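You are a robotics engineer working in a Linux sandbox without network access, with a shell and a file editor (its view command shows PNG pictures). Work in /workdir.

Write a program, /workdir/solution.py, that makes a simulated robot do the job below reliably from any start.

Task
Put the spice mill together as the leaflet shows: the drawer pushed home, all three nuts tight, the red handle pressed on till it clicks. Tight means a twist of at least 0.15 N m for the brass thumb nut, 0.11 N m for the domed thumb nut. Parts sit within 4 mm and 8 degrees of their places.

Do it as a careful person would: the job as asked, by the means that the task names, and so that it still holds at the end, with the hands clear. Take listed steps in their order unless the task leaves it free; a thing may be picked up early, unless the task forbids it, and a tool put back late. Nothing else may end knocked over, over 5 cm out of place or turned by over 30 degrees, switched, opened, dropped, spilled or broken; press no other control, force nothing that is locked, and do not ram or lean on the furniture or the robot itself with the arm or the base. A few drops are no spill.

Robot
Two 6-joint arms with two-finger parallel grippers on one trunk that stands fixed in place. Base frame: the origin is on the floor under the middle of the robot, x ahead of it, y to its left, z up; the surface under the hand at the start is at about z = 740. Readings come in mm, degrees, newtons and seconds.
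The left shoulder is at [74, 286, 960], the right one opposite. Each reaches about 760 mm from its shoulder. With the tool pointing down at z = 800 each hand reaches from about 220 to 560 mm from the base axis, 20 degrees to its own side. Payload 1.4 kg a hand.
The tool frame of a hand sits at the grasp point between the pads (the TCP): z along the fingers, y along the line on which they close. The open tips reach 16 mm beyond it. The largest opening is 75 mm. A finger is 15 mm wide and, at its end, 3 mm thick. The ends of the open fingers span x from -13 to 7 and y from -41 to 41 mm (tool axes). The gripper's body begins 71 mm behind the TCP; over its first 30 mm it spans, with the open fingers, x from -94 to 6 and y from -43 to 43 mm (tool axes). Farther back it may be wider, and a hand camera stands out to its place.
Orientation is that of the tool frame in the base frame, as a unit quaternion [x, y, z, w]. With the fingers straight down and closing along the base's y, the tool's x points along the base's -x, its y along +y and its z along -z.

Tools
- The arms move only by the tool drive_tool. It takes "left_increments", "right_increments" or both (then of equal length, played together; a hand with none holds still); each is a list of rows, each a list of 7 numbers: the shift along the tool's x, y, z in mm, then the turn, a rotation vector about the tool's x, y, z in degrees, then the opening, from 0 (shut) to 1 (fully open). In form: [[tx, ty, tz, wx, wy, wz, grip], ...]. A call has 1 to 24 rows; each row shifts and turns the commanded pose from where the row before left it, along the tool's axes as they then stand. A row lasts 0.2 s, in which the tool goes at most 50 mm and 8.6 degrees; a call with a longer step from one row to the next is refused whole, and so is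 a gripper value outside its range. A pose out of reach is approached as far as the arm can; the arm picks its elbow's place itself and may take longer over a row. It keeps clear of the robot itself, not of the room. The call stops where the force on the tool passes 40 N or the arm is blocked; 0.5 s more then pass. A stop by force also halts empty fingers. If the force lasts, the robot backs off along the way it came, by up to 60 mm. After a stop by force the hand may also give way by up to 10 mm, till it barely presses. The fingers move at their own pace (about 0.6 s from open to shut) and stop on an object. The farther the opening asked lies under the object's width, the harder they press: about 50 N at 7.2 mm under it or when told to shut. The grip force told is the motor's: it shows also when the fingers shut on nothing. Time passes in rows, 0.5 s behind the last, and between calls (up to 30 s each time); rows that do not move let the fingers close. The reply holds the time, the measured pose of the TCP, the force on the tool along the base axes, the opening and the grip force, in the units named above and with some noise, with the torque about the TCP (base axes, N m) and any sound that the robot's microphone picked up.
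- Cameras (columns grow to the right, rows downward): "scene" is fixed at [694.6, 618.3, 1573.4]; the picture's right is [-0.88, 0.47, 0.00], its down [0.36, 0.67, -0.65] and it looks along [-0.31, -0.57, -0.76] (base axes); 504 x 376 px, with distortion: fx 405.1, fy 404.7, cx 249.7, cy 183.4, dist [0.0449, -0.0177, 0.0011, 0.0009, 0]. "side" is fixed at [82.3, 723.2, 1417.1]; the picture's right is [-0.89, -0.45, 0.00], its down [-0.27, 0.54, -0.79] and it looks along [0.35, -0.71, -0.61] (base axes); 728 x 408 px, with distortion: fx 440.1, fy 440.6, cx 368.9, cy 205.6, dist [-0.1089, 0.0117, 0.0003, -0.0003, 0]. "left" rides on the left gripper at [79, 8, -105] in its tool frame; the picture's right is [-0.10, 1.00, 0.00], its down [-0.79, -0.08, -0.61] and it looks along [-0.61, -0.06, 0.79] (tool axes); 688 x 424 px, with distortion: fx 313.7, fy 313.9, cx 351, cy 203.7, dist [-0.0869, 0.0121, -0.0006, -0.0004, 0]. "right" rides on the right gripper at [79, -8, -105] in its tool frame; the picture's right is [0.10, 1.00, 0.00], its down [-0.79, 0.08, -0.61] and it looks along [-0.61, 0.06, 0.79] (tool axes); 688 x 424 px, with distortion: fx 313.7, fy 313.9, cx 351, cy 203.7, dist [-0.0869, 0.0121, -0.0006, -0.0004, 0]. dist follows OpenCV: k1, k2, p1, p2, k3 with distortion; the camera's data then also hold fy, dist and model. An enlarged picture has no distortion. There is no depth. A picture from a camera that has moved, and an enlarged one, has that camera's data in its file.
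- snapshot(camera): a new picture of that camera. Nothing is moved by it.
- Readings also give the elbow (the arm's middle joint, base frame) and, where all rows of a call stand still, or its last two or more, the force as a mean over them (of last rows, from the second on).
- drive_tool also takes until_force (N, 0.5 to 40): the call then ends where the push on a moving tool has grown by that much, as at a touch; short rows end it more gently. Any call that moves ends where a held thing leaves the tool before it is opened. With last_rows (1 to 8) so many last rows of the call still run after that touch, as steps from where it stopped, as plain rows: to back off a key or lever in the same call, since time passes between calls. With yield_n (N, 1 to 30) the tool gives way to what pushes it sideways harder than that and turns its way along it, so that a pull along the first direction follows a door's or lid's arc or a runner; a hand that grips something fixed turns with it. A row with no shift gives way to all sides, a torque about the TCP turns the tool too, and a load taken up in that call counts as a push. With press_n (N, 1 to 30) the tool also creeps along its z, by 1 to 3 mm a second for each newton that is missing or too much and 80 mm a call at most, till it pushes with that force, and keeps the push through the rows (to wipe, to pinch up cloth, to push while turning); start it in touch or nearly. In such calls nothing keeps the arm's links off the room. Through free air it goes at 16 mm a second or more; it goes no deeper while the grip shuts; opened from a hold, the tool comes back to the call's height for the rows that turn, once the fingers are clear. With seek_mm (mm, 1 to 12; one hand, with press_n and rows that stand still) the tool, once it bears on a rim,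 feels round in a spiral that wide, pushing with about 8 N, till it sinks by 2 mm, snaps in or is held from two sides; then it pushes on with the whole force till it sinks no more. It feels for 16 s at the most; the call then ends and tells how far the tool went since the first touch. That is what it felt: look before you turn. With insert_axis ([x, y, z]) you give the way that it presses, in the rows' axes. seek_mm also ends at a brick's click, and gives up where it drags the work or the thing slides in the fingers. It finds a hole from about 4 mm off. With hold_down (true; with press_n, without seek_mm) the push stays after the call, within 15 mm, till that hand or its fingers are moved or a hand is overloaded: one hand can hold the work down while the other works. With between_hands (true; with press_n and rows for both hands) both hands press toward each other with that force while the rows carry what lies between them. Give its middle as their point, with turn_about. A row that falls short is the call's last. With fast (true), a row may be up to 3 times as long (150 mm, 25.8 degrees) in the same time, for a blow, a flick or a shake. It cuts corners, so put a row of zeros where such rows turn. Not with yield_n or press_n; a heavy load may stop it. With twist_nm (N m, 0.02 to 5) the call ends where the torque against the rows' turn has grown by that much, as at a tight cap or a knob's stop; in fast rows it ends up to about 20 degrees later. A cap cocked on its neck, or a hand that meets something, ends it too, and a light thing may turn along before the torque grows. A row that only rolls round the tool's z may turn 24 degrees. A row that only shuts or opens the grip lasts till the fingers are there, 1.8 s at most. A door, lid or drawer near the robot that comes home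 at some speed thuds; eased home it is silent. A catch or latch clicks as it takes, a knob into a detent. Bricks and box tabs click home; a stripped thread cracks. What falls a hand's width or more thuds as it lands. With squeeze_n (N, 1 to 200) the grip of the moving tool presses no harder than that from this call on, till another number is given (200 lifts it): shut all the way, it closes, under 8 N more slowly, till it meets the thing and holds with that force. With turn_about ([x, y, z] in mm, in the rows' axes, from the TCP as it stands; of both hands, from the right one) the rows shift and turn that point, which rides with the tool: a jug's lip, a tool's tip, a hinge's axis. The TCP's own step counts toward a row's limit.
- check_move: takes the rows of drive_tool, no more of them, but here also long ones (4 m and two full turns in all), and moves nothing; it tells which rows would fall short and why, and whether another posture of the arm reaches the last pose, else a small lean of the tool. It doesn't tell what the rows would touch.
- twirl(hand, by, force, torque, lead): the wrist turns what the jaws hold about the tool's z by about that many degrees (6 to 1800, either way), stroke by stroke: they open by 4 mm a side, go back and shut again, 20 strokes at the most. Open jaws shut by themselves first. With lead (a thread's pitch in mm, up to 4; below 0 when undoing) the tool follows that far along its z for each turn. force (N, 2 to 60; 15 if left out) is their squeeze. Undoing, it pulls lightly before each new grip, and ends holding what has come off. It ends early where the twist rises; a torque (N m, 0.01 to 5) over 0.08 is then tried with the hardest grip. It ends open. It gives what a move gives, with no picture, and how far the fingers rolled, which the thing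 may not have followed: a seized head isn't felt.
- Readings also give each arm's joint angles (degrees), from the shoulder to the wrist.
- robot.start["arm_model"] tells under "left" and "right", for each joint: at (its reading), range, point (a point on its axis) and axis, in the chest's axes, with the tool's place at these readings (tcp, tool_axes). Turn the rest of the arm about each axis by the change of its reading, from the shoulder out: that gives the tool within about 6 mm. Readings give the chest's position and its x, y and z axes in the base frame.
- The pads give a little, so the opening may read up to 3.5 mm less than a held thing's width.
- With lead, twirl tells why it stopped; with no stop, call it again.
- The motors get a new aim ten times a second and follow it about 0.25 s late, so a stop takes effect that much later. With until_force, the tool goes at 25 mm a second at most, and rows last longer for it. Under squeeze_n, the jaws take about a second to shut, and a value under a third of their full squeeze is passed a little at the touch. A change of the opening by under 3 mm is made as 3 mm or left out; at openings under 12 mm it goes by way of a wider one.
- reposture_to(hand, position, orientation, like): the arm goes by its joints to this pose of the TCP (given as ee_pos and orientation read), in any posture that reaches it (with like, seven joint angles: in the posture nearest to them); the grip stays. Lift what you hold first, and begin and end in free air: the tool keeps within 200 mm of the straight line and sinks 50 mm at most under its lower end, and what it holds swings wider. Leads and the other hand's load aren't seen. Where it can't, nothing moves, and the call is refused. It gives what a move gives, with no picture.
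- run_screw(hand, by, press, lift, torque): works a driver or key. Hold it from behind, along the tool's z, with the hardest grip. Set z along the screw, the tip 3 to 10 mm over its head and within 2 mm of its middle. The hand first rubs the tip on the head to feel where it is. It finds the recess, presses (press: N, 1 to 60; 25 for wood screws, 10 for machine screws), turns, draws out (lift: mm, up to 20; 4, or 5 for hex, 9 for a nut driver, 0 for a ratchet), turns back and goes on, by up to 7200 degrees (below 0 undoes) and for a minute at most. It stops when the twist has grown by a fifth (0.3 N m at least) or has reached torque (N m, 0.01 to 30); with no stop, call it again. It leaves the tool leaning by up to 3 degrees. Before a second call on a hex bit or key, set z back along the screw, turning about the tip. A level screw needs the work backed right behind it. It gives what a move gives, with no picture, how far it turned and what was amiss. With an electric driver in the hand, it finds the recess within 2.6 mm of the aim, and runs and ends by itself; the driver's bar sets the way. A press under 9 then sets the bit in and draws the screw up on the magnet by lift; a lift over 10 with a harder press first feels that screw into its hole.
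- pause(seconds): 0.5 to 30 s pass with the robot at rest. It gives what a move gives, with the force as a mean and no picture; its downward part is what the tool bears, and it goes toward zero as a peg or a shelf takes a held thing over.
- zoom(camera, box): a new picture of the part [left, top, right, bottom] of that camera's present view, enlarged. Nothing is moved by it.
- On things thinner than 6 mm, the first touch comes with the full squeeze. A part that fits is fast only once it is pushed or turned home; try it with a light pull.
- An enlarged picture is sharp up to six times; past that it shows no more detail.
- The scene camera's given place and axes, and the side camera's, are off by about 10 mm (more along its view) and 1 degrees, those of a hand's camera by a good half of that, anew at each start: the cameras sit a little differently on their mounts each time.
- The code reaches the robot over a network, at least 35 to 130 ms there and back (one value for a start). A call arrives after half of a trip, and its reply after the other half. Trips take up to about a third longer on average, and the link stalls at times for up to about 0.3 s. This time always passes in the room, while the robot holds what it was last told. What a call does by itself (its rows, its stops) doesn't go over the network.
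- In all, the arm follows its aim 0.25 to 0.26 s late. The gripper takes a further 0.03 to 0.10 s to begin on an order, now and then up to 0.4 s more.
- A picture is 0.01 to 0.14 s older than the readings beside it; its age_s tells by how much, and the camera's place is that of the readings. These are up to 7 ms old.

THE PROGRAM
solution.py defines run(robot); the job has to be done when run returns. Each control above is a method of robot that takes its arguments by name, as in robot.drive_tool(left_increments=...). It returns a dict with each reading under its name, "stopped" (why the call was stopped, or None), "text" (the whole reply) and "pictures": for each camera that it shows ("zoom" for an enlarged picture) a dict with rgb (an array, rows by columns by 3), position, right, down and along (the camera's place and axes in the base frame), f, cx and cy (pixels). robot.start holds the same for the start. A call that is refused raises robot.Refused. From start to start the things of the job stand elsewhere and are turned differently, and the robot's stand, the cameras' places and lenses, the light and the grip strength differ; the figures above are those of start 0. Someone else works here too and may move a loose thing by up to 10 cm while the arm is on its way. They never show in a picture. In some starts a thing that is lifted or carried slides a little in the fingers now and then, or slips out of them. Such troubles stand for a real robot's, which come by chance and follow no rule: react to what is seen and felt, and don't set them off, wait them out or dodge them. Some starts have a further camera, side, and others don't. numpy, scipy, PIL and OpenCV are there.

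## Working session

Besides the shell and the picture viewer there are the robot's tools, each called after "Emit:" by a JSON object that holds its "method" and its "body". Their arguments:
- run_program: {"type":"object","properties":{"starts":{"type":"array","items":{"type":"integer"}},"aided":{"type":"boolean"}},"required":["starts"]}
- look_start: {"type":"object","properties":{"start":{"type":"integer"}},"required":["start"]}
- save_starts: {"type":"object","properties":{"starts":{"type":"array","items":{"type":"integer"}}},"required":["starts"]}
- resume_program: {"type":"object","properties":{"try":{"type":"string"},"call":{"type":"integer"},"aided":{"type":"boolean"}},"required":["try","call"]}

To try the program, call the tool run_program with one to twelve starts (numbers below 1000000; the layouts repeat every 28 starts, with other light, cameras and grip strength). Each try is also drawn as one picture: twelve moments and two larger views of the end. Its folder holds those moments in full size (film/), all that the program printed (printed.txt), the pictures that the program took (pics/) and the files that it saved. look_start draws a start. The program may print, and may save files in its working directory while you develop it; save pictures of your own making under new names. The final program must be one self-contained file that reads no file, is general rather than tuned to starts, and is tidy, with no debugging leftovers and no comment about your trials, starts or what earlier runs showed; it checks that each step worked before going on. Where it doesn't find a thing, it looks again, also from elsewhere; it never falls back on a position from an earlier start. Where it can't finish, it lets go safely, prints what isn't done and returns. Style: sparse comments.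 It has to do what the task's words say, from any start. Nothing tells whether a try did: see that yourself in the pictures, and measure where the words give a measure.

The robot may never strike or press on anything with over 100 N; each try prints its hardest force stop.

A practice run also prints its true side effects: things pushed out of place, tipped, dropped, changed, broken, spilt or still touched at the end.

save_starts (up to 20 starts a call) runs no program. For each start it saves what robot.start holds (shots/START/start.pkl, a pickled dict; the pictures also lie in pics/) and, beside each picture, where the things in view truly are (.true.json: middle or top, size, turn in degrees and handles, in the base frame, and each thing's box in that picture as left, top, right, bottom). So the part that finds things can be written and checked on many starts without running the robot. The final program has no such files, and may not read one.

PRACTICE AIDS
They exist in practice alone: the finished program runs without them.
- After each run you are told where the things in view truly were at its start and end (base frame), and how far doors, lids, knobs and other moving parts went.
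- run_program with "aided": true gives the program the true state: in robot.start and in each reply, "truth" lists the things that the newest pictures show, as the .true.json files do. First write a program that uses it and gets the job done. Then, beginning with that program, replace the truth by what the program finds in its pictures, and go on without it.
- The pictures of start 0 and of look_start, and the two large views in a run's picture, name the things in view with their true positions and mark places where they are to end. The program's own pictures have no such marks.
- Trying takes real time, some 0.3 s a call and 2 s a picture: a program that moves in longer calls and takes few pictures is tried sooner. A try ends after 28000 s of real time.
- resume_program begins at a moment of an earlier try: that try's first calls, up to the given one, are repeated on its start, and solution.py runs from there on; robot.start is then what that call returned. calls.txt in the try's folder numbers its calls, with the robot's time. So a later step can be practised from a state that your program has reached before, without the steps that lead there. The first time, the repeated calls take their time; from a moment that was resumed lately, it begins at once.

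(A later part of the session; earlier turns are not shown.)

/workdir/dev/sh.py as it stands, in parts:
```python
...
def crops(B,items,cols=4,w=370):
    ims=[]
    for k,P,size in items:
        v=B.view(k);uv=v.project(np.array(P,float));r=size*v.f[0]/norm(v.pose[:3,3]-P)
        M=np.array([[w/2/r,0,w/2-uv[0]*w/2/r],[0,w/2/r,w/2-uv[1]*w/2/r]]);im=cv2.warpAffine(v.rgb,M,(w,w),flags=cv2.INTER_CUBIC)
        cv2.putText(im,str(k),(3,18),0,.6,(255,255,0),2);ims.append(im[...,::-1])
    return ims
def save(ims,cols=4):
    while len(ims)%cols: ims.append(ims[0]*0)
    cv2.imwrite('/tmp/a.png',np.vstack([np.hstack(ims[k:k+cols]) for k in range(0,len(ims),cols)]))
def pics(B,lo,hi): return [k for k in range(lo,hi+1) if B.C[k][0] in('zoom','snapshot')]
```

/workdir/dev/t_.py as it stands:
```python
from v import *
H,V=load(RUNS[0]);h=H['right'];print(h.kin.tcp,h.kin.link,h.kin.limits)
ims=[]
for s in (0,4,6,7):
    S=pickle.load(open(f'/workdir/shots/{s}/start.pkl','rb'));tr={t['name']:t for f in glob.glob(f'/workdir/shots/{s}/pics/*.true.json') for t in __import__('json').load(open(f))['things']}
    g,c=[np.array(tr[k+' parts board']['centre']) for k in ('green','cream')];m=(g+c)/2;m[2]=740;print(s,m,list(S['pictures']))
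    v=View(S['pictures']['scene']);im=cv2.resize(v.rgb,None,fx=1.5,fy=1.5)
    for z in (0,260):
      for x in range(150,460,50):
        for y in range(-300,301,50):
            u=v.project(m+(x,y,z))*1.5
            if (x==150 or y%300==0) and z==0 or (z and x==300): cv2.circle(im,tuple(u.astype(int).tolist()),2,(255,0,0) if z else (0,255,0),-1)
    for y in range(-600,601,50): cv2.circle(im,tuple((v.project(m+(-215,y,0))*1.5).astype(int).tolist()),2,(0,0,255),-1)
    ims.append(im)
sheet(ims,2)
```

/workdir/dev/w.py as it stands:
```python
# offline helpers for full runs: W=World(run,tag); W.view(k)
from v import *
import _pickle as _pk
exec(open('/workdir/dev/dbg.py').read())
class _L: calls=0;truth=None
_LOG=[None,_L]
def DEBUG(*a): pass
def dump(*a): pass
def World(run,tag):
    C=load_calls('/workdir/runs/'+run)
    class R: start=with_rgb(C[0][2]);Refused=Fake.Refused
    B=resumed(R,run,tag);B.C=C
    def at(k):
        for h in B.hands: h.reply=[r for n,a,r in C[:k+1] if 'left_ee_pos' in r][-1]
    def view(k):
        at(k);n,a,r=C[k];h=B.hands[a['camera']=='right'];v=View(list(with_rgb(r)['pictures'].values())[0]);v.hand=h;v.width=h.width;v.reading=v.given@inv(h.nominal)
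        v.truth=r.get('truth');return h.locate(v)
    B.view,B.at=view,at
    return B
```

```bash
cd /workdir; cat src/e_bench.py src/d_shapes.py
```

```text
# ---------------------------------------------------------------- the bench and the ways across it

Option = collections.namedtuple('Option', 'cost hand grip tool pose')
REGRASP = 5.0
NOTHING = np.zeros((0, 3))


def holders(green, cream):
    """Meshes of the pegs, the cup and the rests that are fixed to the boards."""
    pegs = [lathe([(0, 0), (7, 0), (7, 8), (2.2, 8), (2.2, 14), (0, 14)], cream @ shift(-110, y), 14) for y in (-20, 40)]
    cup = lathe([(0, 0), (21, 0), (21, 29), (15.5, 29), (15.5, 2), (0, 2)], cream @ shift(100, -105))
    rests = [block((7, 43), (y - 4.5, y + 4.5), (0, 9), T=green) for y in (72.5, 20.5)]
    return [*pegs, cup, block((77, 123), (-128, -82), (0, 5), 4, T=cream), *rests]


def lying(part, spot, yaw):
    """Pose of a round part on its side, with its top towards yaw."""
    return standing(spot + UP * part.radius, yaw) @ turn(y=90) @ shift(z=-part.height / 2)


def cheapest(takes, puts):
    """The cheapest pair of a way to take a part and a way to put it that share their grip."""
    return min(((takes[key].cost + puts[key].cost, takes[key], puts[key]) for key in takes if key in puts),
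               key=lambda pair: pair[0], default=(np.inf, None, None))


class Bench:
    """Knows where everything stands and where there is room for the hands."""

    def __init__(self, robot):
        self.hands = [Hand(robot, name) for name in ('left', 'right')]
        self.hands[0].other, self.hands[1].other = self.hands[::-1]
        self.parts = make_parts()
        self.body = self.parts['body']
        self.body.seat = np.eye(4)
        self.boards, self.holders, self.fixed = [], [], NOTHING
        self.reserved = self.blocked = self.clutter = NOTHING
        self.shunned, self.doubted, self.tours, self.troubles = [], [], 0, (Trouble, robot.Refused)

    def set_boards(self, green, cream):
        """Takes the poses of the boards' tops. The leaflet leans behind them and the table ends before them."""
        self.boards, self.holders = [green, cream], holders(green, cream)
        self.centre = (green[:3, 3] + cream[:3, 3]) / 2 * (1, 1, 0) + TABLE * UP
        side = np.linspace(-150, 150, 61)
        edge = np.array([p for s in side for e in (-150, 150) for p in ((s, e, 0), (e, s, 0))])
        leaflet = [self.centre + (168 + 0.56 * z, y, z) for z in range(0, 270, 9) for y in range(-216, 217, 9)]
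        self.fixed = np.vstack([*(apply(T, edge) for T in self.boards), *map(surface_points, self.holders), leaflet])

    def homes(self, part):
        """Where a part lies if it is in its holder."""
        green, cream = self.boards
        return {'spindle': [cream @ shift(100, -105, 2)], 'crank': [green @ shift(25, 90.5, 9) @ turn(z=-90)],
                'washer': [cream @ shift(-110, y, 8) for y in (-20, 40)]}.get(part.name.split()[-1], [])

    def floor(self, P):
        on_board = sum((np.maximum(np.abs((P - T[:3, 3]) @ T[:3, :2]) - 130, 0) ** 2) @ (1, 1) < 400 for T in self.boards)
        return TABLE + 10 * np.minimum(on_board, 1)

    def placed(self, *but):
        """The parts whose place is known and that no hand holds."""
        return [p for p in self.parts.values() if p.pose is not None and p not in but and all(h.part is not p for h in self.hands)]

    def strays(self):
        """The round parts that lie about loose."""
        return [part for part in self.placed() if part.spin and part.seat is None and all(
            norm((home - part.pose)[:2, 3]) > 8 for home in self.homes(part))]

    def mill(self):
        return [part for part in self.parts.values() if part.seat is not None]

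    def set_mill(self, pose):
        for part in self.mill():
            part.pose = pose @ part.seat

    def lose(self, part, last):
        part.last = last
        for gone in self.mill() if part is self.body else [part]:
            gone.pose = None

    def doubt(self, part):
        """Forgets the pose of a loose part, and notes that its place may be a false one."""
        self.doubted.append((part, part.middle))
        self.lose(part, part.middle)

    def safe_height(self):
        """Above this the hands are clear of the parts whose place is not known."""
        tops = [part.height + (0 if part.seat is None else part.seat[2, 3]) for part in self.parts.values() if part.pose is None]
        return TABLE + 40 + max(tops, default=-np.inf)

    def cloud(self, *but):
        return np.vstack([self.fixed, self.clutter, self.blocked, *(apply(part.pose, part.cloud) for part in self.placed(*but))])

    def gap(self, tool, cloud, shut, opened):
        """Room between the gripper and its surroundings. The finger tips may come close to the table."""
        corners, back = apply(tool, gripper_corners(opened)), inv(moved(tool, 3 * UP))
        x, y, z = P = back[:3, :3] @ cloud.T + back[:3, 3:]
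        P = P.compress((np.abs(x + 15) < 140) & (np.abs(y) < np.where(z > -115, 70, 110)) & (np.abs(z + 105) < 145), axis=1)
        above = corners[:, 2] - self.floor(corners)
        above[8:16] *= 6 if above[8:16].min() > 0 else 1
        return min(above.min(), gripper_distance(P, shut, opened))

    def travel(self, hand, goal):
        """Moves a hand by the lowest way that is free."""
        start, end, hand.trim = hand.goal, hand.reach(goal), np.zeros(6)
        cloud, widths = self.cloud(), sorted((hand.width, hand.width if hand.part else hand.grip * 75))
        tree = cKDTree(cloud)

        def room(a):
            tool = hand.pose_at(a)
            gap = min(self.gap(tool, cloud, *widths), hand.kin.clearance(a))
            if hand.part:
                P = apply(tool @ hand.load, hand.part.cloud[::len(hand.part.cloud) // 300 + 1])
                gap = min(gap, (P[:, 2] - self.floor(P)).min(), tree.query(P, distance_upper_bound=30)[0].min() - 2)
            return tool[:3, 3], gap

        ends = [room(start), room(end)]
        best = (-np.inf, None)
        lowest = max(self.safe_height(), 830 * (norm(ends[0][0] - ends[1][0]) > 120))
        for height in (lowest, *(height for height in (830, 860, 895, 930, 970, 1015, 1060) if height > lowest)):
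            path = [start, hand.ascent(start, height)[-1], hand.ascent(end, height)[-1], end]
            spare = 0.0
            for here, free in map(room, hand.steps(path, 14)):
                spare = min(spare, free - min(15, *(0.6 * gap - 1 + 0.08 * norm(here - at) for at, gap in ends)))
                if spare < best[0]:
                    break
            best = max(best, (spare, path), key=lambda way: way[0])
            if spare >= 0:
                break
        note('tight way', best[0], np.array([g for _, g in ends]), ' < '.join(f.name for f in _tb.extract_stack()[-2:-5:-1])) if best[0] < -2 else 0
        if best[0] < -12:
            raise OutOfReach('there is no free way for the %s hand' % hand.name)
        hand.swing(best[1][1:])
        hand.regain()

    def park(self, hand):
        rest = pointing((250, -hand.kin.sign * 440, 990), -hand.kin.sign * 20)
        if norm(hand.pose[:3, 3] - rest[:3, 3]) > 40:
            self.travel(hand, rest)

    def use(self, hand):
        self.park(hand.other)

    def options(self, part, poses, away=None, leans=None, tip=0.0, grips=None):
        """For each hand and kind of grip, the best way to hold a part at one of the poses and to move it away.
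        With tip, a part held from the side may stand that far askew."""
        reachable, found, away = [], {}, part.hover * UP if away is None else away
        for pose, (number, grip) in itertools.product(poses, enumerate(grips or part.grips)):
            if leans is not None and grip.lean not in leans:
                continue
            if tip and abs(grip.lean) > 45:
                heel = pose @ turn(z=heading(grip.pose[:3, 1]) - 90)
                pose = moved(heel @ turn(y=np.sign(grip.lean) * tip) @ inv(heel) @ pose, UP * part.radius * np.sin(np.radians(tip)))
            tool = pose @ grip.pose
            if abs(tool[2, 1]) > 0.32 or tool[2, 2] > 0.05:
                continue
            for hand in self.hands:
                slack = hand.slack(moved(tool, away))
                if slack > 2 and (slack := min(slack, hand.slack(tool))) > 2:
                    cost = 5 / slack + (angle(tool[:3, 2], -UP) / 45) ** 2 + 20 * tool[2, 1] ** 2 + abs(hand.angles(tool)[5]) / 300
                    cost += 4 * (grip.lean >= ASLANT)
                    cost += sum(1.5 for T in self.shunned if norm((T - tool)[:3, 3]) < 80 and norm(rotvec(inv(T) @ tool)) < 20)
                    reachable.append(((hand.name, grip.lean if part.spin else number), Option(cost, hand, grip, tool, pose)))
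        cloud = self.cloud(part)
        cloud = cloud[np.linalg.norm(cloud - poses[0][:3, 3], axis=1) < 330]
        for key, option in sorted(reachable, key=lambda item: item[1].cost):
            if key in found and found[key].cost < option.cost + 0.25:
                continue
            width = option.grip.width
            gap = gripper_distance(apply(inv(option.grip.pose), part.cloud).T, width + 12, width + 12) + 3
            for share in (0, 0.25, 0.55, 1):
                if gap > 2.5:
                    gap = min(gap, self.gap(moved(option.tool, away * share), cloud, width, width + 12))
            eye = (moved(option.tool, away) @ option.hand.camera)[:3, 3]
            cost = option.cost + 12 / max(gap, 1) ** 1.5 + 2 * hidden(eye, option.pose[None, :3, 3], [SHELF])[0]
            if gap > 2.5 and (key not in found or cost < found[key].cost):
                found[key] = option._replace(cost=cost)
        return found

    def spots(self, part, things):
        """Free, level places for a part, in reach of the hands and apart from each other."""
        grid = self.centre + [(x, y, 0) for x in range(-160, 101, 15) for y in range(-450, 451, 15)]
        grid[:, 2] = self.floor(grid)
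        size = np.ptp(part.box, axis=0)[:2].max() / 2
        level = np.all([self.floor(grid + (min(size, 35) + 12) * direction(a)) == grid[:, 2] for a in range(0, 360, 30)], axis=0)
        room = things.query(grid[:, :2])[0] - size
        reach = np.array([np.linalg.norm((grid - hand.kin.base)[:, :2], axis=1) for hand in self.hands])
        cost = np.maximum(reach - ((470,), (420,)), 0).T @ (0.1, 0.4) + np.maximum(260 - reach, 0).sum(0) - np.minimum(room, 75)
        found = []
        for k in np.argsort(cost):
            if level[k] and room[k] > (22 if part.spin else 0) and all(norm(grid[k] - spot) > 85 for spot in found):
                found.append(grid[k])
        return found[:6 if part.spin else 4]

    def rests(self, part, avoid):
        """Places and attitudes in which a part can be left: for each, the ways to put it there and to take it again."""
        things = np.vstack([self.cloud(part), *avoid])
        things = cKDTree(things[things[:, 2] > TABLE + 11, :2])
        found, upright = [], max(pose[2, 2] for pose in self.attitudes(part)) > 0.7
        if part.name == 'spindle':
            return [(self.options(part, self.homes(part)),) * 2]
        for spot in self.spots(part, things):
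            for yaw in (0,) if part.spin else range(0, 360, 30):
                pose = standing(spot, yaw) @ frame(-part.box.mean(0) * (1, 1, 0))
                if things.query(apply(pose, part.cloud)[:, :2])[0].min() > 9:
                    takes = self.options(part, [pose])
                    tipped = {} if upright else self.options(part, [pose], leans=SIDEWAYS, tip=16)
                    found.append(({**{key: o._replace(cost=o.cost + 1.5) for key, o in tipped.items()}, **takes}, takes))
            poses = [] if upright or not part.spin else [lying(part, spot, yaw) for yaw in range(0, 360, 45)]
            for pose in poses + [part.reversed(standing(spot))] * (bool(poses) and int(part.pose[2, 2] < -0.7)):
                found.append((self.options(part, [pose]),) * 2)
        return found

    def attitudes(self, part):
        """The part's pose, in each of the forms that look alike."""
        pose = part.pose
        if part.spin and abs(pose[2, 2]) < 0.7:
            pose = pose @ turn(z=heading(-pose[2, :3]))
        return [pose, part.reversed(pose)] if part.flips else [pose]

    def ease(self, part):
        return min((option.cost for option in self.options(part, self.attitudes(part)).values()), default=np.inf)

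    def route(self, part, goals):
        """The first move on the best way to one of the goals: how to take the part, how to put it, and whether that is all."""
        here = self.options(part, self.attitudes(part))
        cost, take, put = cheapest(here, goals or {})
        best = (cost, take, put, True)
        if here and cost > REGRASP + 2:
            rests = self.rests(part, [self.reserved] if goals is None else [])
            onward = [cheapest(takes, goals)[0] if goals is not None else cheapest(takes, takes)[0] / 4 for _, takes in rests]
            for _ in range(2 * (goals is not None)):
                onward = [min(rest, *(cheapest(takes, puts)[0] + REGRASP + more for (puts, _), more in zip(rests, onward)))
                          for (_, takes), rest in zip(rests, onward)]
            for (puts, _), rest in zip(rests, onward):
                cost, take, put = cheapest(here, puts)
                best = min(best, (cost + REGRASP + rest, take, put, False), key=lambda way: way[0])
        return best[1:] if best[0] < np.inf else (None, None, False)


# ---------------------------------------------------------------- the gripper and the parts

FINGER = np.array([(-70, -90, 2.5, 24), (-50.1, -61.4, 2.5, 23.86), (-30, -46.9, 2.2, 15.61), (-10.4, -28.5, 0.58, 7.64), (16, -6.4, 0, 2.84)])
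HOUSINGS = np.array([((-94, -45, -120), (7, 45, -59)), ((-80, -36, -150), (-8, 36, -120)), ((-134, -90, -230), (46, 90, -140)),
                     ((66, -25, -131), (103, 25, -93)), ((-14, -15, -135), (70, 15, -105))], float)
HALF_HOUSINGS = np.ptp(HOUSINGS, axis=1)[..., None] / 2
SHELF = block((-100, 157), (-440, 440), (840, 860))  # the robot's own
HOVER = 42.0
AROUND = range(0, 360, 15)
LEANS = (-20, -10, 0, 10, 18, 26, 34, 42, 46, 49)
SIDEWAYS = (-90, -60, -50, 50, 60, 75, 90)
UNDER = (-105, -75, 55, 105, 120, 128, 135)
ASLANT = 1000  # leans from here on label the grips that take a lying part askew


def finger_pair(width):
    rings = np.array([[(6, inner, z), (6, outer, z), (3 + back / 2, outer, z), (back, inner + 2, z), (back, inner, z)]
                      for z, back, inner, outer in FINGER]) + (0, width / 2, 0)
    return solid(rings), solid(rings[:, ::-1] * (1, -1, 1))


def gripper(width):
    return Shape(*finger_pair(width), block((-94, 7), (-45, 45), (-100, -59)))


def gripper_distance(P, shut, opened):
    """Least distance of points (columns, in the tool frame) from the hand, with the fingers anywhere between two widths."""
    x, y, z = P
    back, outer = np.interp(z, FINGER[:, 0], FINGER[:, 1]), np.interp(z, FINGER[:, 0], FINGER[:, 3])
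    finger = np.max([z - 16, -80 - z, x - 6, 0.77 * (back - x), shut / 2 - abs(y), 0.93 * (abs(y) - opened / 2 - outer)], axis=0)
    return min(finger.min(initial=25), (np.abs(P - HOUSINGS.mean(1)[..., None]) - HALF_HOUSINGS).max(1).min(initial=25))


@functools.lru_cache(8)
def gripper_corners(width):
    tips = [(x, side * (width / 2 + y), z) for z, back, inner, outer in FINGER[[0, 4]] for x in (back, 6) for y in (0, outer) for side in (1, -1)]
    return np.array(tips + [corner for box in HOUSINGS for corner in itertools.product(*box.T)])


def surface_points(piece, spacing=4.0):
    points, faces = piece
    a, b, c = points[faces.T]
    size = np.cumsum(np.linalg.norm(np.cross(b - a, c - a), axis=1) / 2 + 1e-9)
    chosen = np.searchsorted(size, np.arange(0, size[-1], spacing ** 2))
    shares = np.random.default_rng(0).dirichlet((0.6, 0.6, 0.6), len(chosen))
    return np.einsum('nk,nkj->nj', shares, points[faces[chosen]])


def disc_profile(inner, outer, height, inside, outside):
    """A ring with chamfers of the given sizes."""
    lower = [(inner, inside), (inner + inside, 0), (outer - outside, 0), (outer, outside)]
    return lower + [(r, height - z) for r, z in lower[::-1]]


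def peg(radius, low, high, T):
    return lathe([(0, low), (radius, low), (radius, high - 0.8), (radius - 0.8, high), (0, high)], T, 14)


def rim(radius, height, T=np.eye(4)):
    """The edge of a hole in a flat top."""
    return lathe([(radius, height), (radius + 0.01, height), (radius, height + 0.02)], T)


Grip = collections.namedtuple('Grip', 'pose width lean')


def grips(point, width, floor, beyond=5.0, yaws=AROUND, leans=LEANS):
    """Tool poses that pinch a part at a point, with the tips past it but above the floor."""
    found = []
    for yaw, lean in itertools.product(yaws, leans):
        room = (point[2] - floor - 6.2 * abs(np.sin(np.radians(lean)))) / np.cos(np.radians(min(abs(lean), 85)))
        found.append(Grip(pointing(point, yaw, lean) @ shift(z=np.clip(room, 1.5, beyond) - 16), width, lean))
    return found


def round_grips(height, width, floor, beyond, length):
    """Grips across a round part from all sides and, for when it lies, from end to end and askew."""
    ends = [Grip(shift(z=length / 2) @ turn(z=yaw) @ turn(x=side * 90) @ shift(z=min(beyond, width / 5) - 16), length, side * 270)
            for yaw in range(0, 360, 6) for side in (1, -1)]
    askew = [Grip(shift(z=length / 2) @ turn(y=-90) @ pose, np.abs(direction(yaw)[:2]) @ (width, length), ASLANT + 100 * yaw + lean)
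             for yaw in np.arange(0, 360, 22.5) if yaw % 90 for pose, _, lean in grips((0, 0, 0), 0, 1.8 - width / 2, 4, (yaw,), (42, 46, 50))]
    return grips((0, 0, height), width, floor, beyond, leans=LEANS + SIDEWAYS + UNDER + (-120,)) + ends + askew


def head_grips(width, length):
    """Grips across a round part that stands on its head."""
    return [Grip(shift(z=length) @ turn(y=180) @ pose, width, lean - 180)
            for pose, _, lean in grips((0, 0, 8), width, 1.8, 5, leans=(0, 18, 34, 42, 46, 50, 55))]


# Colours as the logarithms of green, of red over green and of blue over green.
WALNUT, PINE, STEEL, IRON = (4.1, 0.34, -0.29), (4.55, 0.25, -0.36), (4.5, 0.08, -0.1), (3.75, 0.01, -0.02)
BRASS, WHITE, RED, GREEN, CREAM = (4.45, 0.28, -1.04), (4.95, 0.05, -0.09), (3.9, 0.95, -0.11), (4.6, -0.12, -0.19), (5.1, 0.08, -0.12)


class Part:
    """A thing of the job. Its origin is at the foot of its axis; once it is on the mill, seat is its pose there."""

    def __init__(self, name, pieces, colour, weight=0.0, grips=(), spin=True, flips=False, polished=False, hover=HOVER):
        self.name, self.shape, self.colour, self.weight = name, Shape(*pieces), colour, weight
        self.grips, self.spin, self.flips, self.polished, self.hover = grips, spin, flips, polished, hover
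        self.cloud = surface_points(self.shape.at(np.eye(4)))
        self.box = np.array([self.shape.points.min(0), self.shape.points.max(0)])
        self.height, self.radius = self.box[1, 2], np.linalg.norm(self.shape.points[:, :2], axis=1).max()
        self.pose = self.seat = self.last = self.fell = None

    @property
    def middle(self):
        return apply(self.pose, self.box.mean(0))

    @property
    def mesh(self):
        return self.shape.at(self.pose)

    def reversed(self, T):
        """A pose, turned end for end."""
        return T @ shift(z=self.height) @ turn(x=180)

    def corners(self, T):
        return apply(T, list(itertools.product(*self.box.T)))


STUDS = (shift(-54, 54), shift(54, -54))
CRANK = shift(z=147) @ turn(z=-90)
DROOPING = CRANK @ shift(11) @ turn(y=3) @ shift(-11)
PIN = shift(88)
HANDLE = PIN @ shift(z=5)
DRAWER = shift(-62.2, 0, 12)


def make_parts():
    turns = (np.eye(4), turn(z=180))
    body = [block((-64, 72), (-72, 72), (0, 12), 2), block((-70.2, 70.2), (-70.2, 70.2), (66, 76), 6.5),
            block((-62.2, 62), (47.4, 61.8), (12, 66)), block((-62.2, 62), (-61.8, -47.4), (12, 66)),
            block((50, 61.9), (-47.4, 47.4), (12, 66)), block((-62.1, -50), (-47.4, 47.4), (50.4, 66)),
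            rim(20.5, 76), *(peg(2.85, 76, 100.2, T) for T in STUDS)]
    drawer = [block((-7.7, 0), (-52.8, 52.8), (0, 41.3), 1),
              block((0, 100.2), (-46.1, 46.1), (0, 2, 33.4, 35, 36, 36, 35, 33.4, 4.4), 3, (1, 0, 0, 0.4, 1.8, 3.5, 4.9, 5.3, 5.3)),
              lathe([(0, 0), (4.7, 0), (4.7, 6.3), (8.8, 9.2), (8.8, 18.7), (7.3, 20.2), (0, 20.2)], shift(-7.7, 0, 21.2) @ turn(y=-90), 16)]
    hopper = [lathe([(25.5, 0), (31.05, 0), (31.05, 13), (29.2, 13), (41.9, 35.8), (38.8, 35.8), (25.5, 13)], sides=36),
              lathe([(4.2, 34.5), (10.1, 34.5), (10.1, 49.3), (9.4, 50), (5.7, 50), (4.2, 48.5)], sides=20),
              *(block((9, 41), (-4, 4), (34.4, 38.2), T=T) for T in turns), *(block((28, 88), (-12.05, 12.05), (0, 3.5), 6.3, T=T) for T in turns),
              *(rim(3.55, 3.5, T @ shift(76.4)) for T in turns)]
    crank = [lathe([(4.1, 0), (11.03, 0), (11.03, 15.1), (10.33, 15.8), (5.05, 15.8), (4.1, 14.85)]), block((8, 95.8), (-6.7, 6.7), (0, 5), 1),
             peg(2.92, 5, 22.6, PIN)]
    ring = [(14.7, 0), (19, 0), (20, 1), (20, 16), (24.5, 16), (24.5, 27), (23.5, 28), (18.95, 28), (14.7, 15.8)]
    spindle = [(0, 0), (3, 0), (3, 10), (13.5, 10), (8, 29.3), (3.93, 29.3), (3.93, 109.7), (2.85, 110.4), (2.85, 122.8), (2.05, 123.6), (0, 123.6)]
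    nut = [(3.3, 0), (7.7, 0), (7.7, 7.3), (11.25, 7.3), (11.25, 19.3), (11, 20), (4.16, 20), (3.3, 19.15)]
    wheel = [(4.47, 0), (16.7, 0), (16.7, 8.55), (16.58, 9), (5.28, 9), (4.47, 8.2)]
    dome = [(3.2, 0.8), (4.05, 0), (10.4, 0), (10.9, 0.5), (10.9, 13.7), (10.65, 13.9), (10, 16.7), (8.05, 19.7), (4.8, 22), (0, 23), (0, 10), (3.2, 10)]
    handle = [(3, 1.5), (4.5, 0), (8.9, 0), (12.92, 10), (13, 18), (11.96, 26), (7.85, 31.2), (4, 32.6), (0, 33), (0, 19), (3, 19)]
    walls = [g for y in (43.5, -43.5) for g in grips((45, y, 30), 5.3, 0, 10, (0, 180))]
    walls += grips((-1.2, -20, 33), 13, 0, 8, (90,)) + grips((-1.2, 20, 33), 13, 0, 8, (270,))
    ledges = [g for y in (45.3, -45.3) for g in grips((0, y, 72), 51.5, 0, 6, (0, 180))]
    washer = [lathe(disc_profile(3.55, 10.5, 3, 0.6, 0.5))]
    flat = [Grip(pointing((0, 0, 1), yaw, lean) @ shift(-min(lean / 3, 4), 0, -16), 21, lean) for yaw in AROUND for lean in (1, 12, 24)]
    parts = [Part('body', body, WALNUT, 0, ledges, spin=False),
             Part('spindle', [lathe(spindle, sides=16)], STEEL, 1.05,
                  grips((0, 0, 98), 7.9, 0, 12) + grips((0, 0, 80), 7.9, 0, 3, leans=SIDEWAYS + UNDER), hover=60),
             Part('crank', crank, IRON, 0.8, grips((0, 0, 12), 22, 6, 6), spin=False),
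             *(Part(which + ' washer', washer, STEEL, 0.07, grips((0, 0, 2), 21, -2.5, 3) + flat, flips=True) for which in ('first', 'second')),
             Part('hopper', hopper, IRON, 3, grips((0, 0, 46), 20.2, 39.5, 7), spin=False),
             Part('drawer', drawer, PINE, 1, walls, spin=False),
             Part('wheel', [lathe(wheel, sides=36)], BRASS, 0.6, round_grips(6, 33.6, 1.8, 4.2, 9), flips=True),
             *(Part(which + ' brass nut', [lathe(nut)], BRASS, 0.5, round_grips(14, 22.8, 6, 6, 20) + head_grips(22.8, 20))
               for which in ('first', 'second')),
             Part('handle', [lathe(handle, sides=24)], RED, 0.15, round_grips(16, 26, 2, 7, 33)),
             Part('ring burr', [lathe(ring, sides=36)], STEEL, 1.5, round_grips(23.5, 49, 17.5, 6, 28) + head_grips(49, 28)),
             Part('domed nut', [lathe(dome)], STEEL, 0.5, round_grips(9, 22, 2.5, 5.5, 23), polished=True),
             Part('spacer', [lathe(disc_profile(4.42, 8.02, 12, 0.82, 0.5))], WHITE, 0.02, round_grips(7.5, 16, 2, 4, 12), flips=True)]
    parts[0].cloud = parts[0].cloud[np.hypot(*parts[0].cloud.T[:2]) > 20.4]
    return {part.name: part for part in parts}
```

```bash
cd /workdir; grep -n "=====" runs/038_start101/out.txt | head; awk '/===== step 3/,/===== step 5/' runs/038_start101/out.txt | cut -c1-190 | head -90
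```

```text
1:[0 0s] ===== step 0 find the parts
23:[46 64s] ===== step 1 put the drawer in
71:[142 285s] ===== step 2 draw the mill within reach
77:[155 311s] ===== step 3 put the ring burr in
190:[625 1268s] ===== step 4 put the spindle in
[155 311s] ===== step 3 put the ring burr in
[155 311s] route ring burr left -180 0.57 0.7 False [357.57 105.89 768.  ] -1.0
[158 334s] examine ring burr [0.7] [417.64 285.46 764.36] [-0.26 -0.08  0.07] -1.0
[163 343s] pick ring burr left -180 off [-0.68 -0.22 -1.09] width 47.6
[166 347s] load ring burr [0.72] (array([-0.4 , -0.05, -0.92]), array([0.14, 0.39, 0.04]))
[168 350s] put down ring burr left -180 [ 0.99 -1.92  0.43] [0.2 0.1 1.8]
[171 353s] route ring burr right -134 2.38 1.74 False [ 327.57 -313.11  774.56] 0.0
[174 381s] examine ring burr [0.69] [358.56 103.12 752.61] [-0.04 -0.82 -1.6 ] -1.0
[179 390s] pick ring burr right -134 off [-1.27 -0.04 -0.37] width 48.1
[183 400s] load ring burr [0.74] (array([ 0.38,  0.16, -0.84]), array([ 0.11,  0.07, -0.01]))
[185 403s] put down ring burr right -134 [ 0.16 -0.28 -0.  ] [0.  0.5 0. ]
[188 407s] route ring burr right 60 1.24 3.79 True [335.96 -29.64 799.  ] 1.0
[191 414s] examine ring burr [0.13 0.13] [ 322.97 -301.71  774.25] [-4.73 -2.33 -0.23] 0.01
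[191 414s] TROUBLE Trouble('the ring burr is not where it was') inspect:1536 < pick:1644 < fetch:1710 < lower:2200 < stack:2228 < attempt:2273
[203 432s] either way ring burr 0.49 0.23
[203 432s] either way ring burr 0.31 0.24
[203 432s] either way ring burr 0.33 0.25
[203 432s] either way ring burr 0.21 0.2
[207 448s] examine ring burr [0.05 0.07] [ 200.03 -133.6   753.41] [-18.51   1.83 -11.12] 1.0
[211 455s] examine ring burr [0.19 0.09] [ 322.27 -312.12  774.77] [-0.11 -1.29  0.08] 0.02
[215 462s] examine ring burr [0.1 0.1] [ 236.23 -208.73  764.82] [-10.05  -1.63   0.07] -0.0
[257 524s] either way ring burr 0.22 0.21
[257 524s] either way ring burr 0.24 0.22
[257 524s] either way ring burr 0.35 0.35
[257 524s] either way ring burr 0.39 0.37
[257 524s] either way ring burr 0.32 0.3
[257 524s] either way ring burr 0.31 0.31
[257 524s] either way ring burr 0.36 0.34
[259 543s] examine ring burr [0.14 0.14] [ 670.14 -568.18  764.63] [-5.88  2.7   0.13] -0.0
[263 549s] examine ring burr [0.1  0.11] [ 553.71 -553.57  765.21] [-3.95  0.58  0.55] -0.01
[265 552s] examine ring burr [0.1  0.13] [ 682.74 -580.65  764.42] [11.56  8.58 -0.23] -0.0
[267 554s] examine ring burr [0.1 0.1] [ 692.14 -612.25  754.09] [ 5.99 -2.95  0.08] -1.0
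[309 615s] either way ring burr 0.24 0.2
[309 615s] either way ring burr 0.33 0.31
[309 615s] either way ring burr 0.32 0.31
[309 615s] either way ring burr 0.24 0.29
[309 615s] either way ring burr 0.35 0.3
[309 615s] either way ring burr 0.3 0.29
[309 615s] either way ring burr 0.3 0.27
[311 635s] examine ring burr [0.11 0.12] [ 669.14 -536.84  754.38] [-13.09 -10.44 -10.25] 1.0
[316 646s] examine ring burr [0.09 0.17] [ 530.5  -552.25  764.84] [ 2.74 -6.47  0.25] -0.0
[321 656s] examine ring burr [0.08 0.11] [ 522.06 -514.41  765.3 ] [-4.13  4.37  0.77] 0.01
[327 674s] examine ring burr [0.11 0.14] [515.65 407.94 774.59] [-8.43 -2.15  0.29] -0.01
[332 685s] mill [0.82] [-1.25  1.33 -1.32] [-0.07  0.08  0.16]
[332 685s] on mill ring burr 0.22 [ 0.54  0.   54.81] [0.82 1.57 0.18]
[332 685s] on mill ring burr 0.16 [-0.44 -0.03 62.41] [ 0.15 -0.15  0.08]
[332 685s] on mill ring burr 0.16 [ 0.07 -0.32 78.04] [-0.06 -1.8  -0.04]
[332 685s] TROUBLE Trouble('the ring burr is not on its seat') check:2224 < stack:2228 < attempt:2273
[343 704s] either way ring burr 0.21 0.17
[343 704s] either way ring burr 0.37 0.34
[343 704s] either way ring burr 0.23 0.21
[343 704s] either way ring burr 0.25 0.24
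[343 704s] either way ring burr 0.26 0.25
[343 704s] either way ring burr 0.35 0.35
[343 704s] either way ring burr 0.23 0.21
[347 714s] examine ring burr [0.05 0.05] [229.12 105.81 764.52] [11.63 -6.71 -0.2 ] 0.01
[352 726s] examine ring burr [0.04 0.17] [211.21 158.67 764.81] [-5.66 -8.17  0.2 ] -0.01
[358 743s] examine ring burr [0.09 0.1 ] [388.61 196.89 774.14] [-9.52  6.34 -0.27] 0.01
[362 748s] examine ring burr [0.07 0.09] [389.41 195.12 774.47] [-8.91  5.34 -0.06] -0.01
[403 809s] either way ring burr 0.21 0.23
[403 809s] either way ring burr 0.37 0.35
[403 809s] either way ring burr 0.31 0.27
[403 809s] either way ring burr 0.31 0.28
[403 809s] either way ring burr 0.3 0.27
[408 840s] examine ring burr [0.07 0.1 ] [ 507.11 -484.02  764.12] [-6.17 -3.59 -0.38] -0.0
[414 860s] examine ring burr [0.09 0.08] [ 508.67 -489.56  764.63] [ 4.42 17.3   0.39] 0.0
[418 866s] examine ring burr [0.09 0.11] [ 322.34 -296.54  774.71] [ 0.83  3.1  10.47] 0.0
[420 870s] examine ring burr [0.11 0.1 ] [ 684.27 -606.03  753.86] [ 0.64 -5.78 -0.2 ] 1.0
[462 931s] either way ring burr 0.23 0.2
[462 931s] either way ring burr 0.28 0.24
[462 931s] either way ring burr 0.36 0.33
[462 931s] either way ring burr 0.28 0.23
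[466 951s] examine ring burr [0.08 0.14] [ 538.41 -543.81  763.82] [5.18 9.15 9.91] -0.02
[470 960s] examine ring burr [0.08 0.08] [ 501.66 -473.41  764.01] [ 1.56  7.41 -0.46] 0.01
[474 967s] examine ring burr [0.08 0.09] [ 335.75 -303.56  774.04] [13.35 -3.59  9.08] -0.02
[476 971s] examine ring burr [0.11 0.11] [ 686.52 -615.4   754.06] [-5.35 -2.72  0.2 ] -1.0
[482 990s] mill [0.84] [ 0.53 -1.47 -0.58] [0.05 0.03 0.02]
[482 990s] on mill ring burr 0.24 [ 0.45 -0.7  54.22] [1.44 2.2  0.1 ]
[482 990s] on mill ring burr 0.19 [-0.71  0.   70.78] [-0.72 -1.1   0.21]
[482 990s] on mill ring burr 0.18 [-0.31  0.23 77.76] [-0.8  -0.    0.24]
[482 990s] TROUBLE Trouble('the ring burr is not on its seat') check:2224 < stack:2228 < attempt:2273
[494 1013s] either way ring burr 0.25 0.24
[494 1013s] either way ring burr 0.26 0.19
[494 1013s] either way ring burr 0.24 0.2
[494 1013s] either way ring burr 0.26 0.19
[498 1025s] examine ring burr [0.06 0.06] [228.84 142.51 764.53] [11.79 -7.32 -0.16] 0.01
[502 1031s] examine ring burr [0.07 0.07] [230.67  60.79 764.12] [10.9  -8.41 -0.77] -0.01
[506 1039s] examine ring burr [0.04 0.06] [461.51 132.92 769.3 ] [  0.16 -14.38   5.24] 0.0
[510 1046s] examine ring burr [0.07 0.12] [305.63 159.61 773.75] [13.33 -3.52 -0.61] 0.01
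[551 1107s] either way ring burr 0.21 0.2
```

```bash
cd /workdir; awk '/===== step 12/,/===== step 13/' runs/038_start104/out.txt | cut -c1-190 | head -70; cat dev/sh.py; cat dev/q1.py
```

```text
[529 1056s] ===== step 12 put the spacer on
[529 1056s] TROUBLE Trouble('no grip can move the spacer') fetch:1706 < lower:2200 < stack:2228 < attempt:2273
[534 1066s] regain [-0.18  0.43  0.43]
[539 1077s] regain [-0.55 -0.78 -1.  ]
[545 1088s] examine spacer [0.05 0.05] [635.12 256.27 758.55] [10.87 -7.58  2.71] 0.0
[550 1099s] examine spacer [0.13 0.34] [607.54  55.24 758.02] [-10.47  -3.83   0.13] -0.0
[555 1109s] examine spacer [0.22 0.13] [606.23  57.73 758.64] [-11.65  -1.29   0.68] -0.0
[559 1116s] examine spacer [0.03 0.04] [648.63 226.49 748.33] [-0.35 -4.16  0.3 ] -0.0
[559 1116s] TROUBLE Trouble('no grip can move the spacer') fetch:1706 < lower:2200 < stack:2228 < attempt:2273
[574 1150s] examine spacer [0.14 0.11] [611.67  80.59 759.03] [  4.71 -10.88   0.86] 0.0
[578 1155s] examine spacer [0.04 0.05] [640.   271.7  755.65] [ 3.29 11.36 -1.97] 1.0
[584 1172s] examine spacer [0.21 0.17] [608.06  61.57 757.35] [-6.55  0.45 -0.66] -0.0
[588 1178s] examine spacer [0.05 0.05] [639.15 231.61 756.4 ] [ 9.17 -4.87  0.19] 1.0
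[635 1269s] examine spacer [0.07 0.07] [459.79 330.78 758.27] [ 7.71 -3.82 -0.24] 0.0
[640 1279s] examine spacer [0.09 0.06] [ 635.2  -341.65  756.91] [-1.89  6.32 -0.17] 1.0
[644 1284s] examine spacer [0.06 0.08] [ 634.3  -367.6   756.94] [10.21 -6.02  1.49] 0.0
[648 1289s] examine spacer [0.1 0.1] [ 652.54 -320.37  745.66] [ 3.44 -7.41 -1.04] 1.0
[696 1379s] examine spacer [0.16 0.18] [609.56  93.21 757.79] [-6.83 11.27 -0.16] -0.0
[700 1386s] examine spacer [0.12 0.12] [ 643.77 -310.47  758.77] [ 5.73 -4.07  2.85] -0.0
[704 1390s] examine spacer [0.11 0.11] [ 639.18 -308.25  755.72] [ 0.67 -0.11  0.24] 1.0
[708 1394s] examine spacer [0.12 0.08] [ 637.87 -318.15  756.59] [ 0.09  2.7  -0.05] 1.0
[712 1402s] mill [0.75] [ 1.07 -1.98  0.49] [-0.05  0.   -0.31]
[712 1402s] on mill spacer 0.33 [ -0.85  -0.58 115.91] [ 0.55 -0.94 -0.01]
[712 1402s] on mill spacer 0.22 [  0.42  -0.17 129.63] [-0.5   0.46  0.04]
[712 1402s] on mill spacer 0.22 [ -0.13   0.2  140.08] [ 0.14 -0.09  0.04]
[712 1402s] on mill spacer 0.23 [  0.02  -0.28 154.31] [0.4  0.41 0.  ]
[712 1402s] on mill spacer 0.25 [ -0.09  -0.35 154.34] [0.29 0.18 0.02]
[712 1402s] on mill spacer 0.21 [  0.51   0.25 165.38] [-0.39  0.69 -0.07]
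[712 1402s] on mill spacer 0.18 [  0.42   0.14 166.07] [ 0.34  0.34 -0.14]
[712 1402s] === state 12 cpu 209
[712 1402s] ===== step 13 put the wheel on
# sh.py run tag out  k,x,y,z,size ... : crops of plain pictures round points
from w import *
import v as _v;_v.note=_v.DEBUG=lambda *a:0
def crops(B,items,cols=4,w=370):
    ims=[]
    for k,P,size in items:
        v=B.view(k);uv=v.project(np.array(P,float));r=size*v.f[0]/norm(v.pose[:3,3]-P)
        M=np.array([[w/2/r,0,w/2-uv[0]*w/2/r],[0,w/2/r,w/2-uv[1]*w/2/r]]);im=cv2.warpAffine(v.rgb,M,(w,w),flags=cv2.INTER_CUBIC)
        cv2.putText(im,str(k),(3,18),0,.6,(255,255,0),2);ims.append(im[...,::-1])
    return ims
def save(ims,cols=4):
    while len(ims)%cols: ims.append(ims[0]*0)
    cv2.imwrite('/tmp/a.png',np.vstack([np.hstack(ims[k:k+cols]) for k in range(0,len(ims),cols)]))
def pics(B,lo,hi): return [k for k in range(lo,hi+1) if B.C[k][0] in('zoom','snapshot')]
import pickle,sys
def calls(run):
    f=open('/workdir/runs/%s/calls.pkl'%run,'rb');C=[]
    while True:
        try: C.append(pickle.load(f))
        except EOFError: return C
if __name__=='__main__':
    C=calls(sys.argv[1]);lo,hi=int(sys.argv[2]),int(sys.argv[3]);names=sys.argv[4:]
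    for k,(n,a,r) in enumerate(C):
        if lo<=k<=hi and n in('zoom','snapshot'):
            print(k,[(t['name'][:10],t['yaw'],t.get('tilt'),t.get('centre')) for t in r.get('truth',[]) if any(x in t['name'] for x in names)])
```

```bash
cd /workdir/dev; export OMP_NUM_THREADS=1; python3 q1.py 038_start101 183 216 ring; cat > /tmp/t.py <<'E'
from sh import *
B=World('038_start101',2)
ks=pics(B,183,216);print(ks)
save(crops(B,[(k,(324,-310,772),70) for k in ks[:12]]))
E
cp /tmp/t.py t_.py; python3 t_.py; grep -n "spacer" ../runs/038_start104/out.txt | head -8 | cut -c1-170; python3 q1.py 038_start104 0 46 spacer | head -30
```

```text
183 [('ring burr', -1.0, 90, [330.0, -303.0, 817.0])]
191 [('ring burr', -121.0, 73, [324.0, -310.0, 772.0])]
197 [('ring burr', -121.0, 73, [324.0, -310.0, 772.0])]
199 [('ring burr', -121.0, 73, [324.0, -310.0, 772.0])]
201 [('ring burr', -121.0, 73, [324.0, -310.0, 772.0])]
203 [('ring burr', -121.0, 73, [324.0, -310.0, 772.0])]
205 [('ring burr', -121.0, 73, [324.0, -310.0, 772.0])]
207 [('ring burr', -121.0, 73, [324.0, -310.0, 772.0])]
209 [('ring burr', -121.0, 73, [324.0, -310.0, 772.0])]
211 [('ring burr', -121.0, 73, [324.0, -310.0, 772.0])]
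213 [('ring burr', -121.0, 73, [324.0, -310.0, 772.0])]
215 [('ring burr', -121.0, 73, [324.0, -310.0, 772.0])]
[183, 191, 197, 199, 201, 203, 205, 207, 209, 211, 213, 215]
21:[46 61s] found spacer 0.62 (array([613.35,  64.53, 755.78]), np.float64(1.0)) [0.62]
282:[529 1056s] ===== step 12 put the spacer on
283:[529 1056s] TROUBLE Trouble('no grip can move the spacer') fetch:1706 < lower:2200 < stack:2228 < attempt:2273
286:[545 1088s] examine spacer [0.05 0.05] [635.12 256.27 758.55] [10.87 -7.58  2.71] 0.0
287:[550 1099s] examine spacer [0.13 0.34] [607.54  55.24 758.02] [-10.47  -3.83   0.13] -0.0
288:[555 1109s] examine spacer [0.22 0.13] [606.23  57.73 758.64] [-11.65  -1.29   0.68] -0.0
289:[559 1116s] examine spacer [0.03 0.04] [648.63 226.49 748.33] [-0.35 -4.16  0.3 ] -0.0
290:[559 1116s] TROUBLE Trouble('no grip can move the spacer') fetch:1706 < lower:2200 < stack:2228 < attempt:2273
4 [('white spac', -47.0, 0, [479.0, -293.0, 756.0])]
6 [('white spac', -47.0, 0, [479.0, -293.0, 756.0])]
8 [('white spac', -47.0, 0, [479.0, -293.0, 756.0])]
10 [('white spac', -47.0, 0, [479.0, -293.0, 756.0])]
11 [('white spac', -47.0, 0, [479.0, -293.0, 756.0])]
13 [('white spac', -47.0, 0, [479.0, -293.0, 756.0])]
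15 [('white spac', -47.0, 0, [479.0, -293.0, 756.0])]
17 [('white spac', -47.0, 0, [479.0, -293.0, 756.0])]
19 [('white spac', -47.0, 0, [479.0, -293.0, 756.0])]
21 [('white spac', -47.0, 0, [479.0, -293.0, 756.0])]
23 [('white spac', -47.0, 0, [479.0, -293.0, 756.0])]
27 [('white spac', -47.0, 0, [479.0, -293.0, 756.0])]
29 [('white spac', -47.0, 0, [479.0, -293.0, 756.0])]
31 [('white spac', -47.0, 0, [479.0, -293.0, 756.0])]
33 [('white spac', -47.0, 0, [479.0, -293.0, 756.0])]
34 [('white spac', -47.0, 0, [479.0, -293.0, 756.0])]
36 [('white spac', -47.0, 0, [479.0, -293.0, 756.0])]
38 [('white spac', -47.0, 0, [479.0, -293.0, 756.0])]
40 [('white spac', -47.0, 0, [479.0, -293.0, 756.0])]
42 [('white spac', -47.0, 0, [479.0, -293.0, 756.0])]
44 [('white spac', -47.0, 0, [479.0, -293.0, 756.0])]
46 [('white spac', -47.0, 0, [479.0, -293.0, 756.0])]
```

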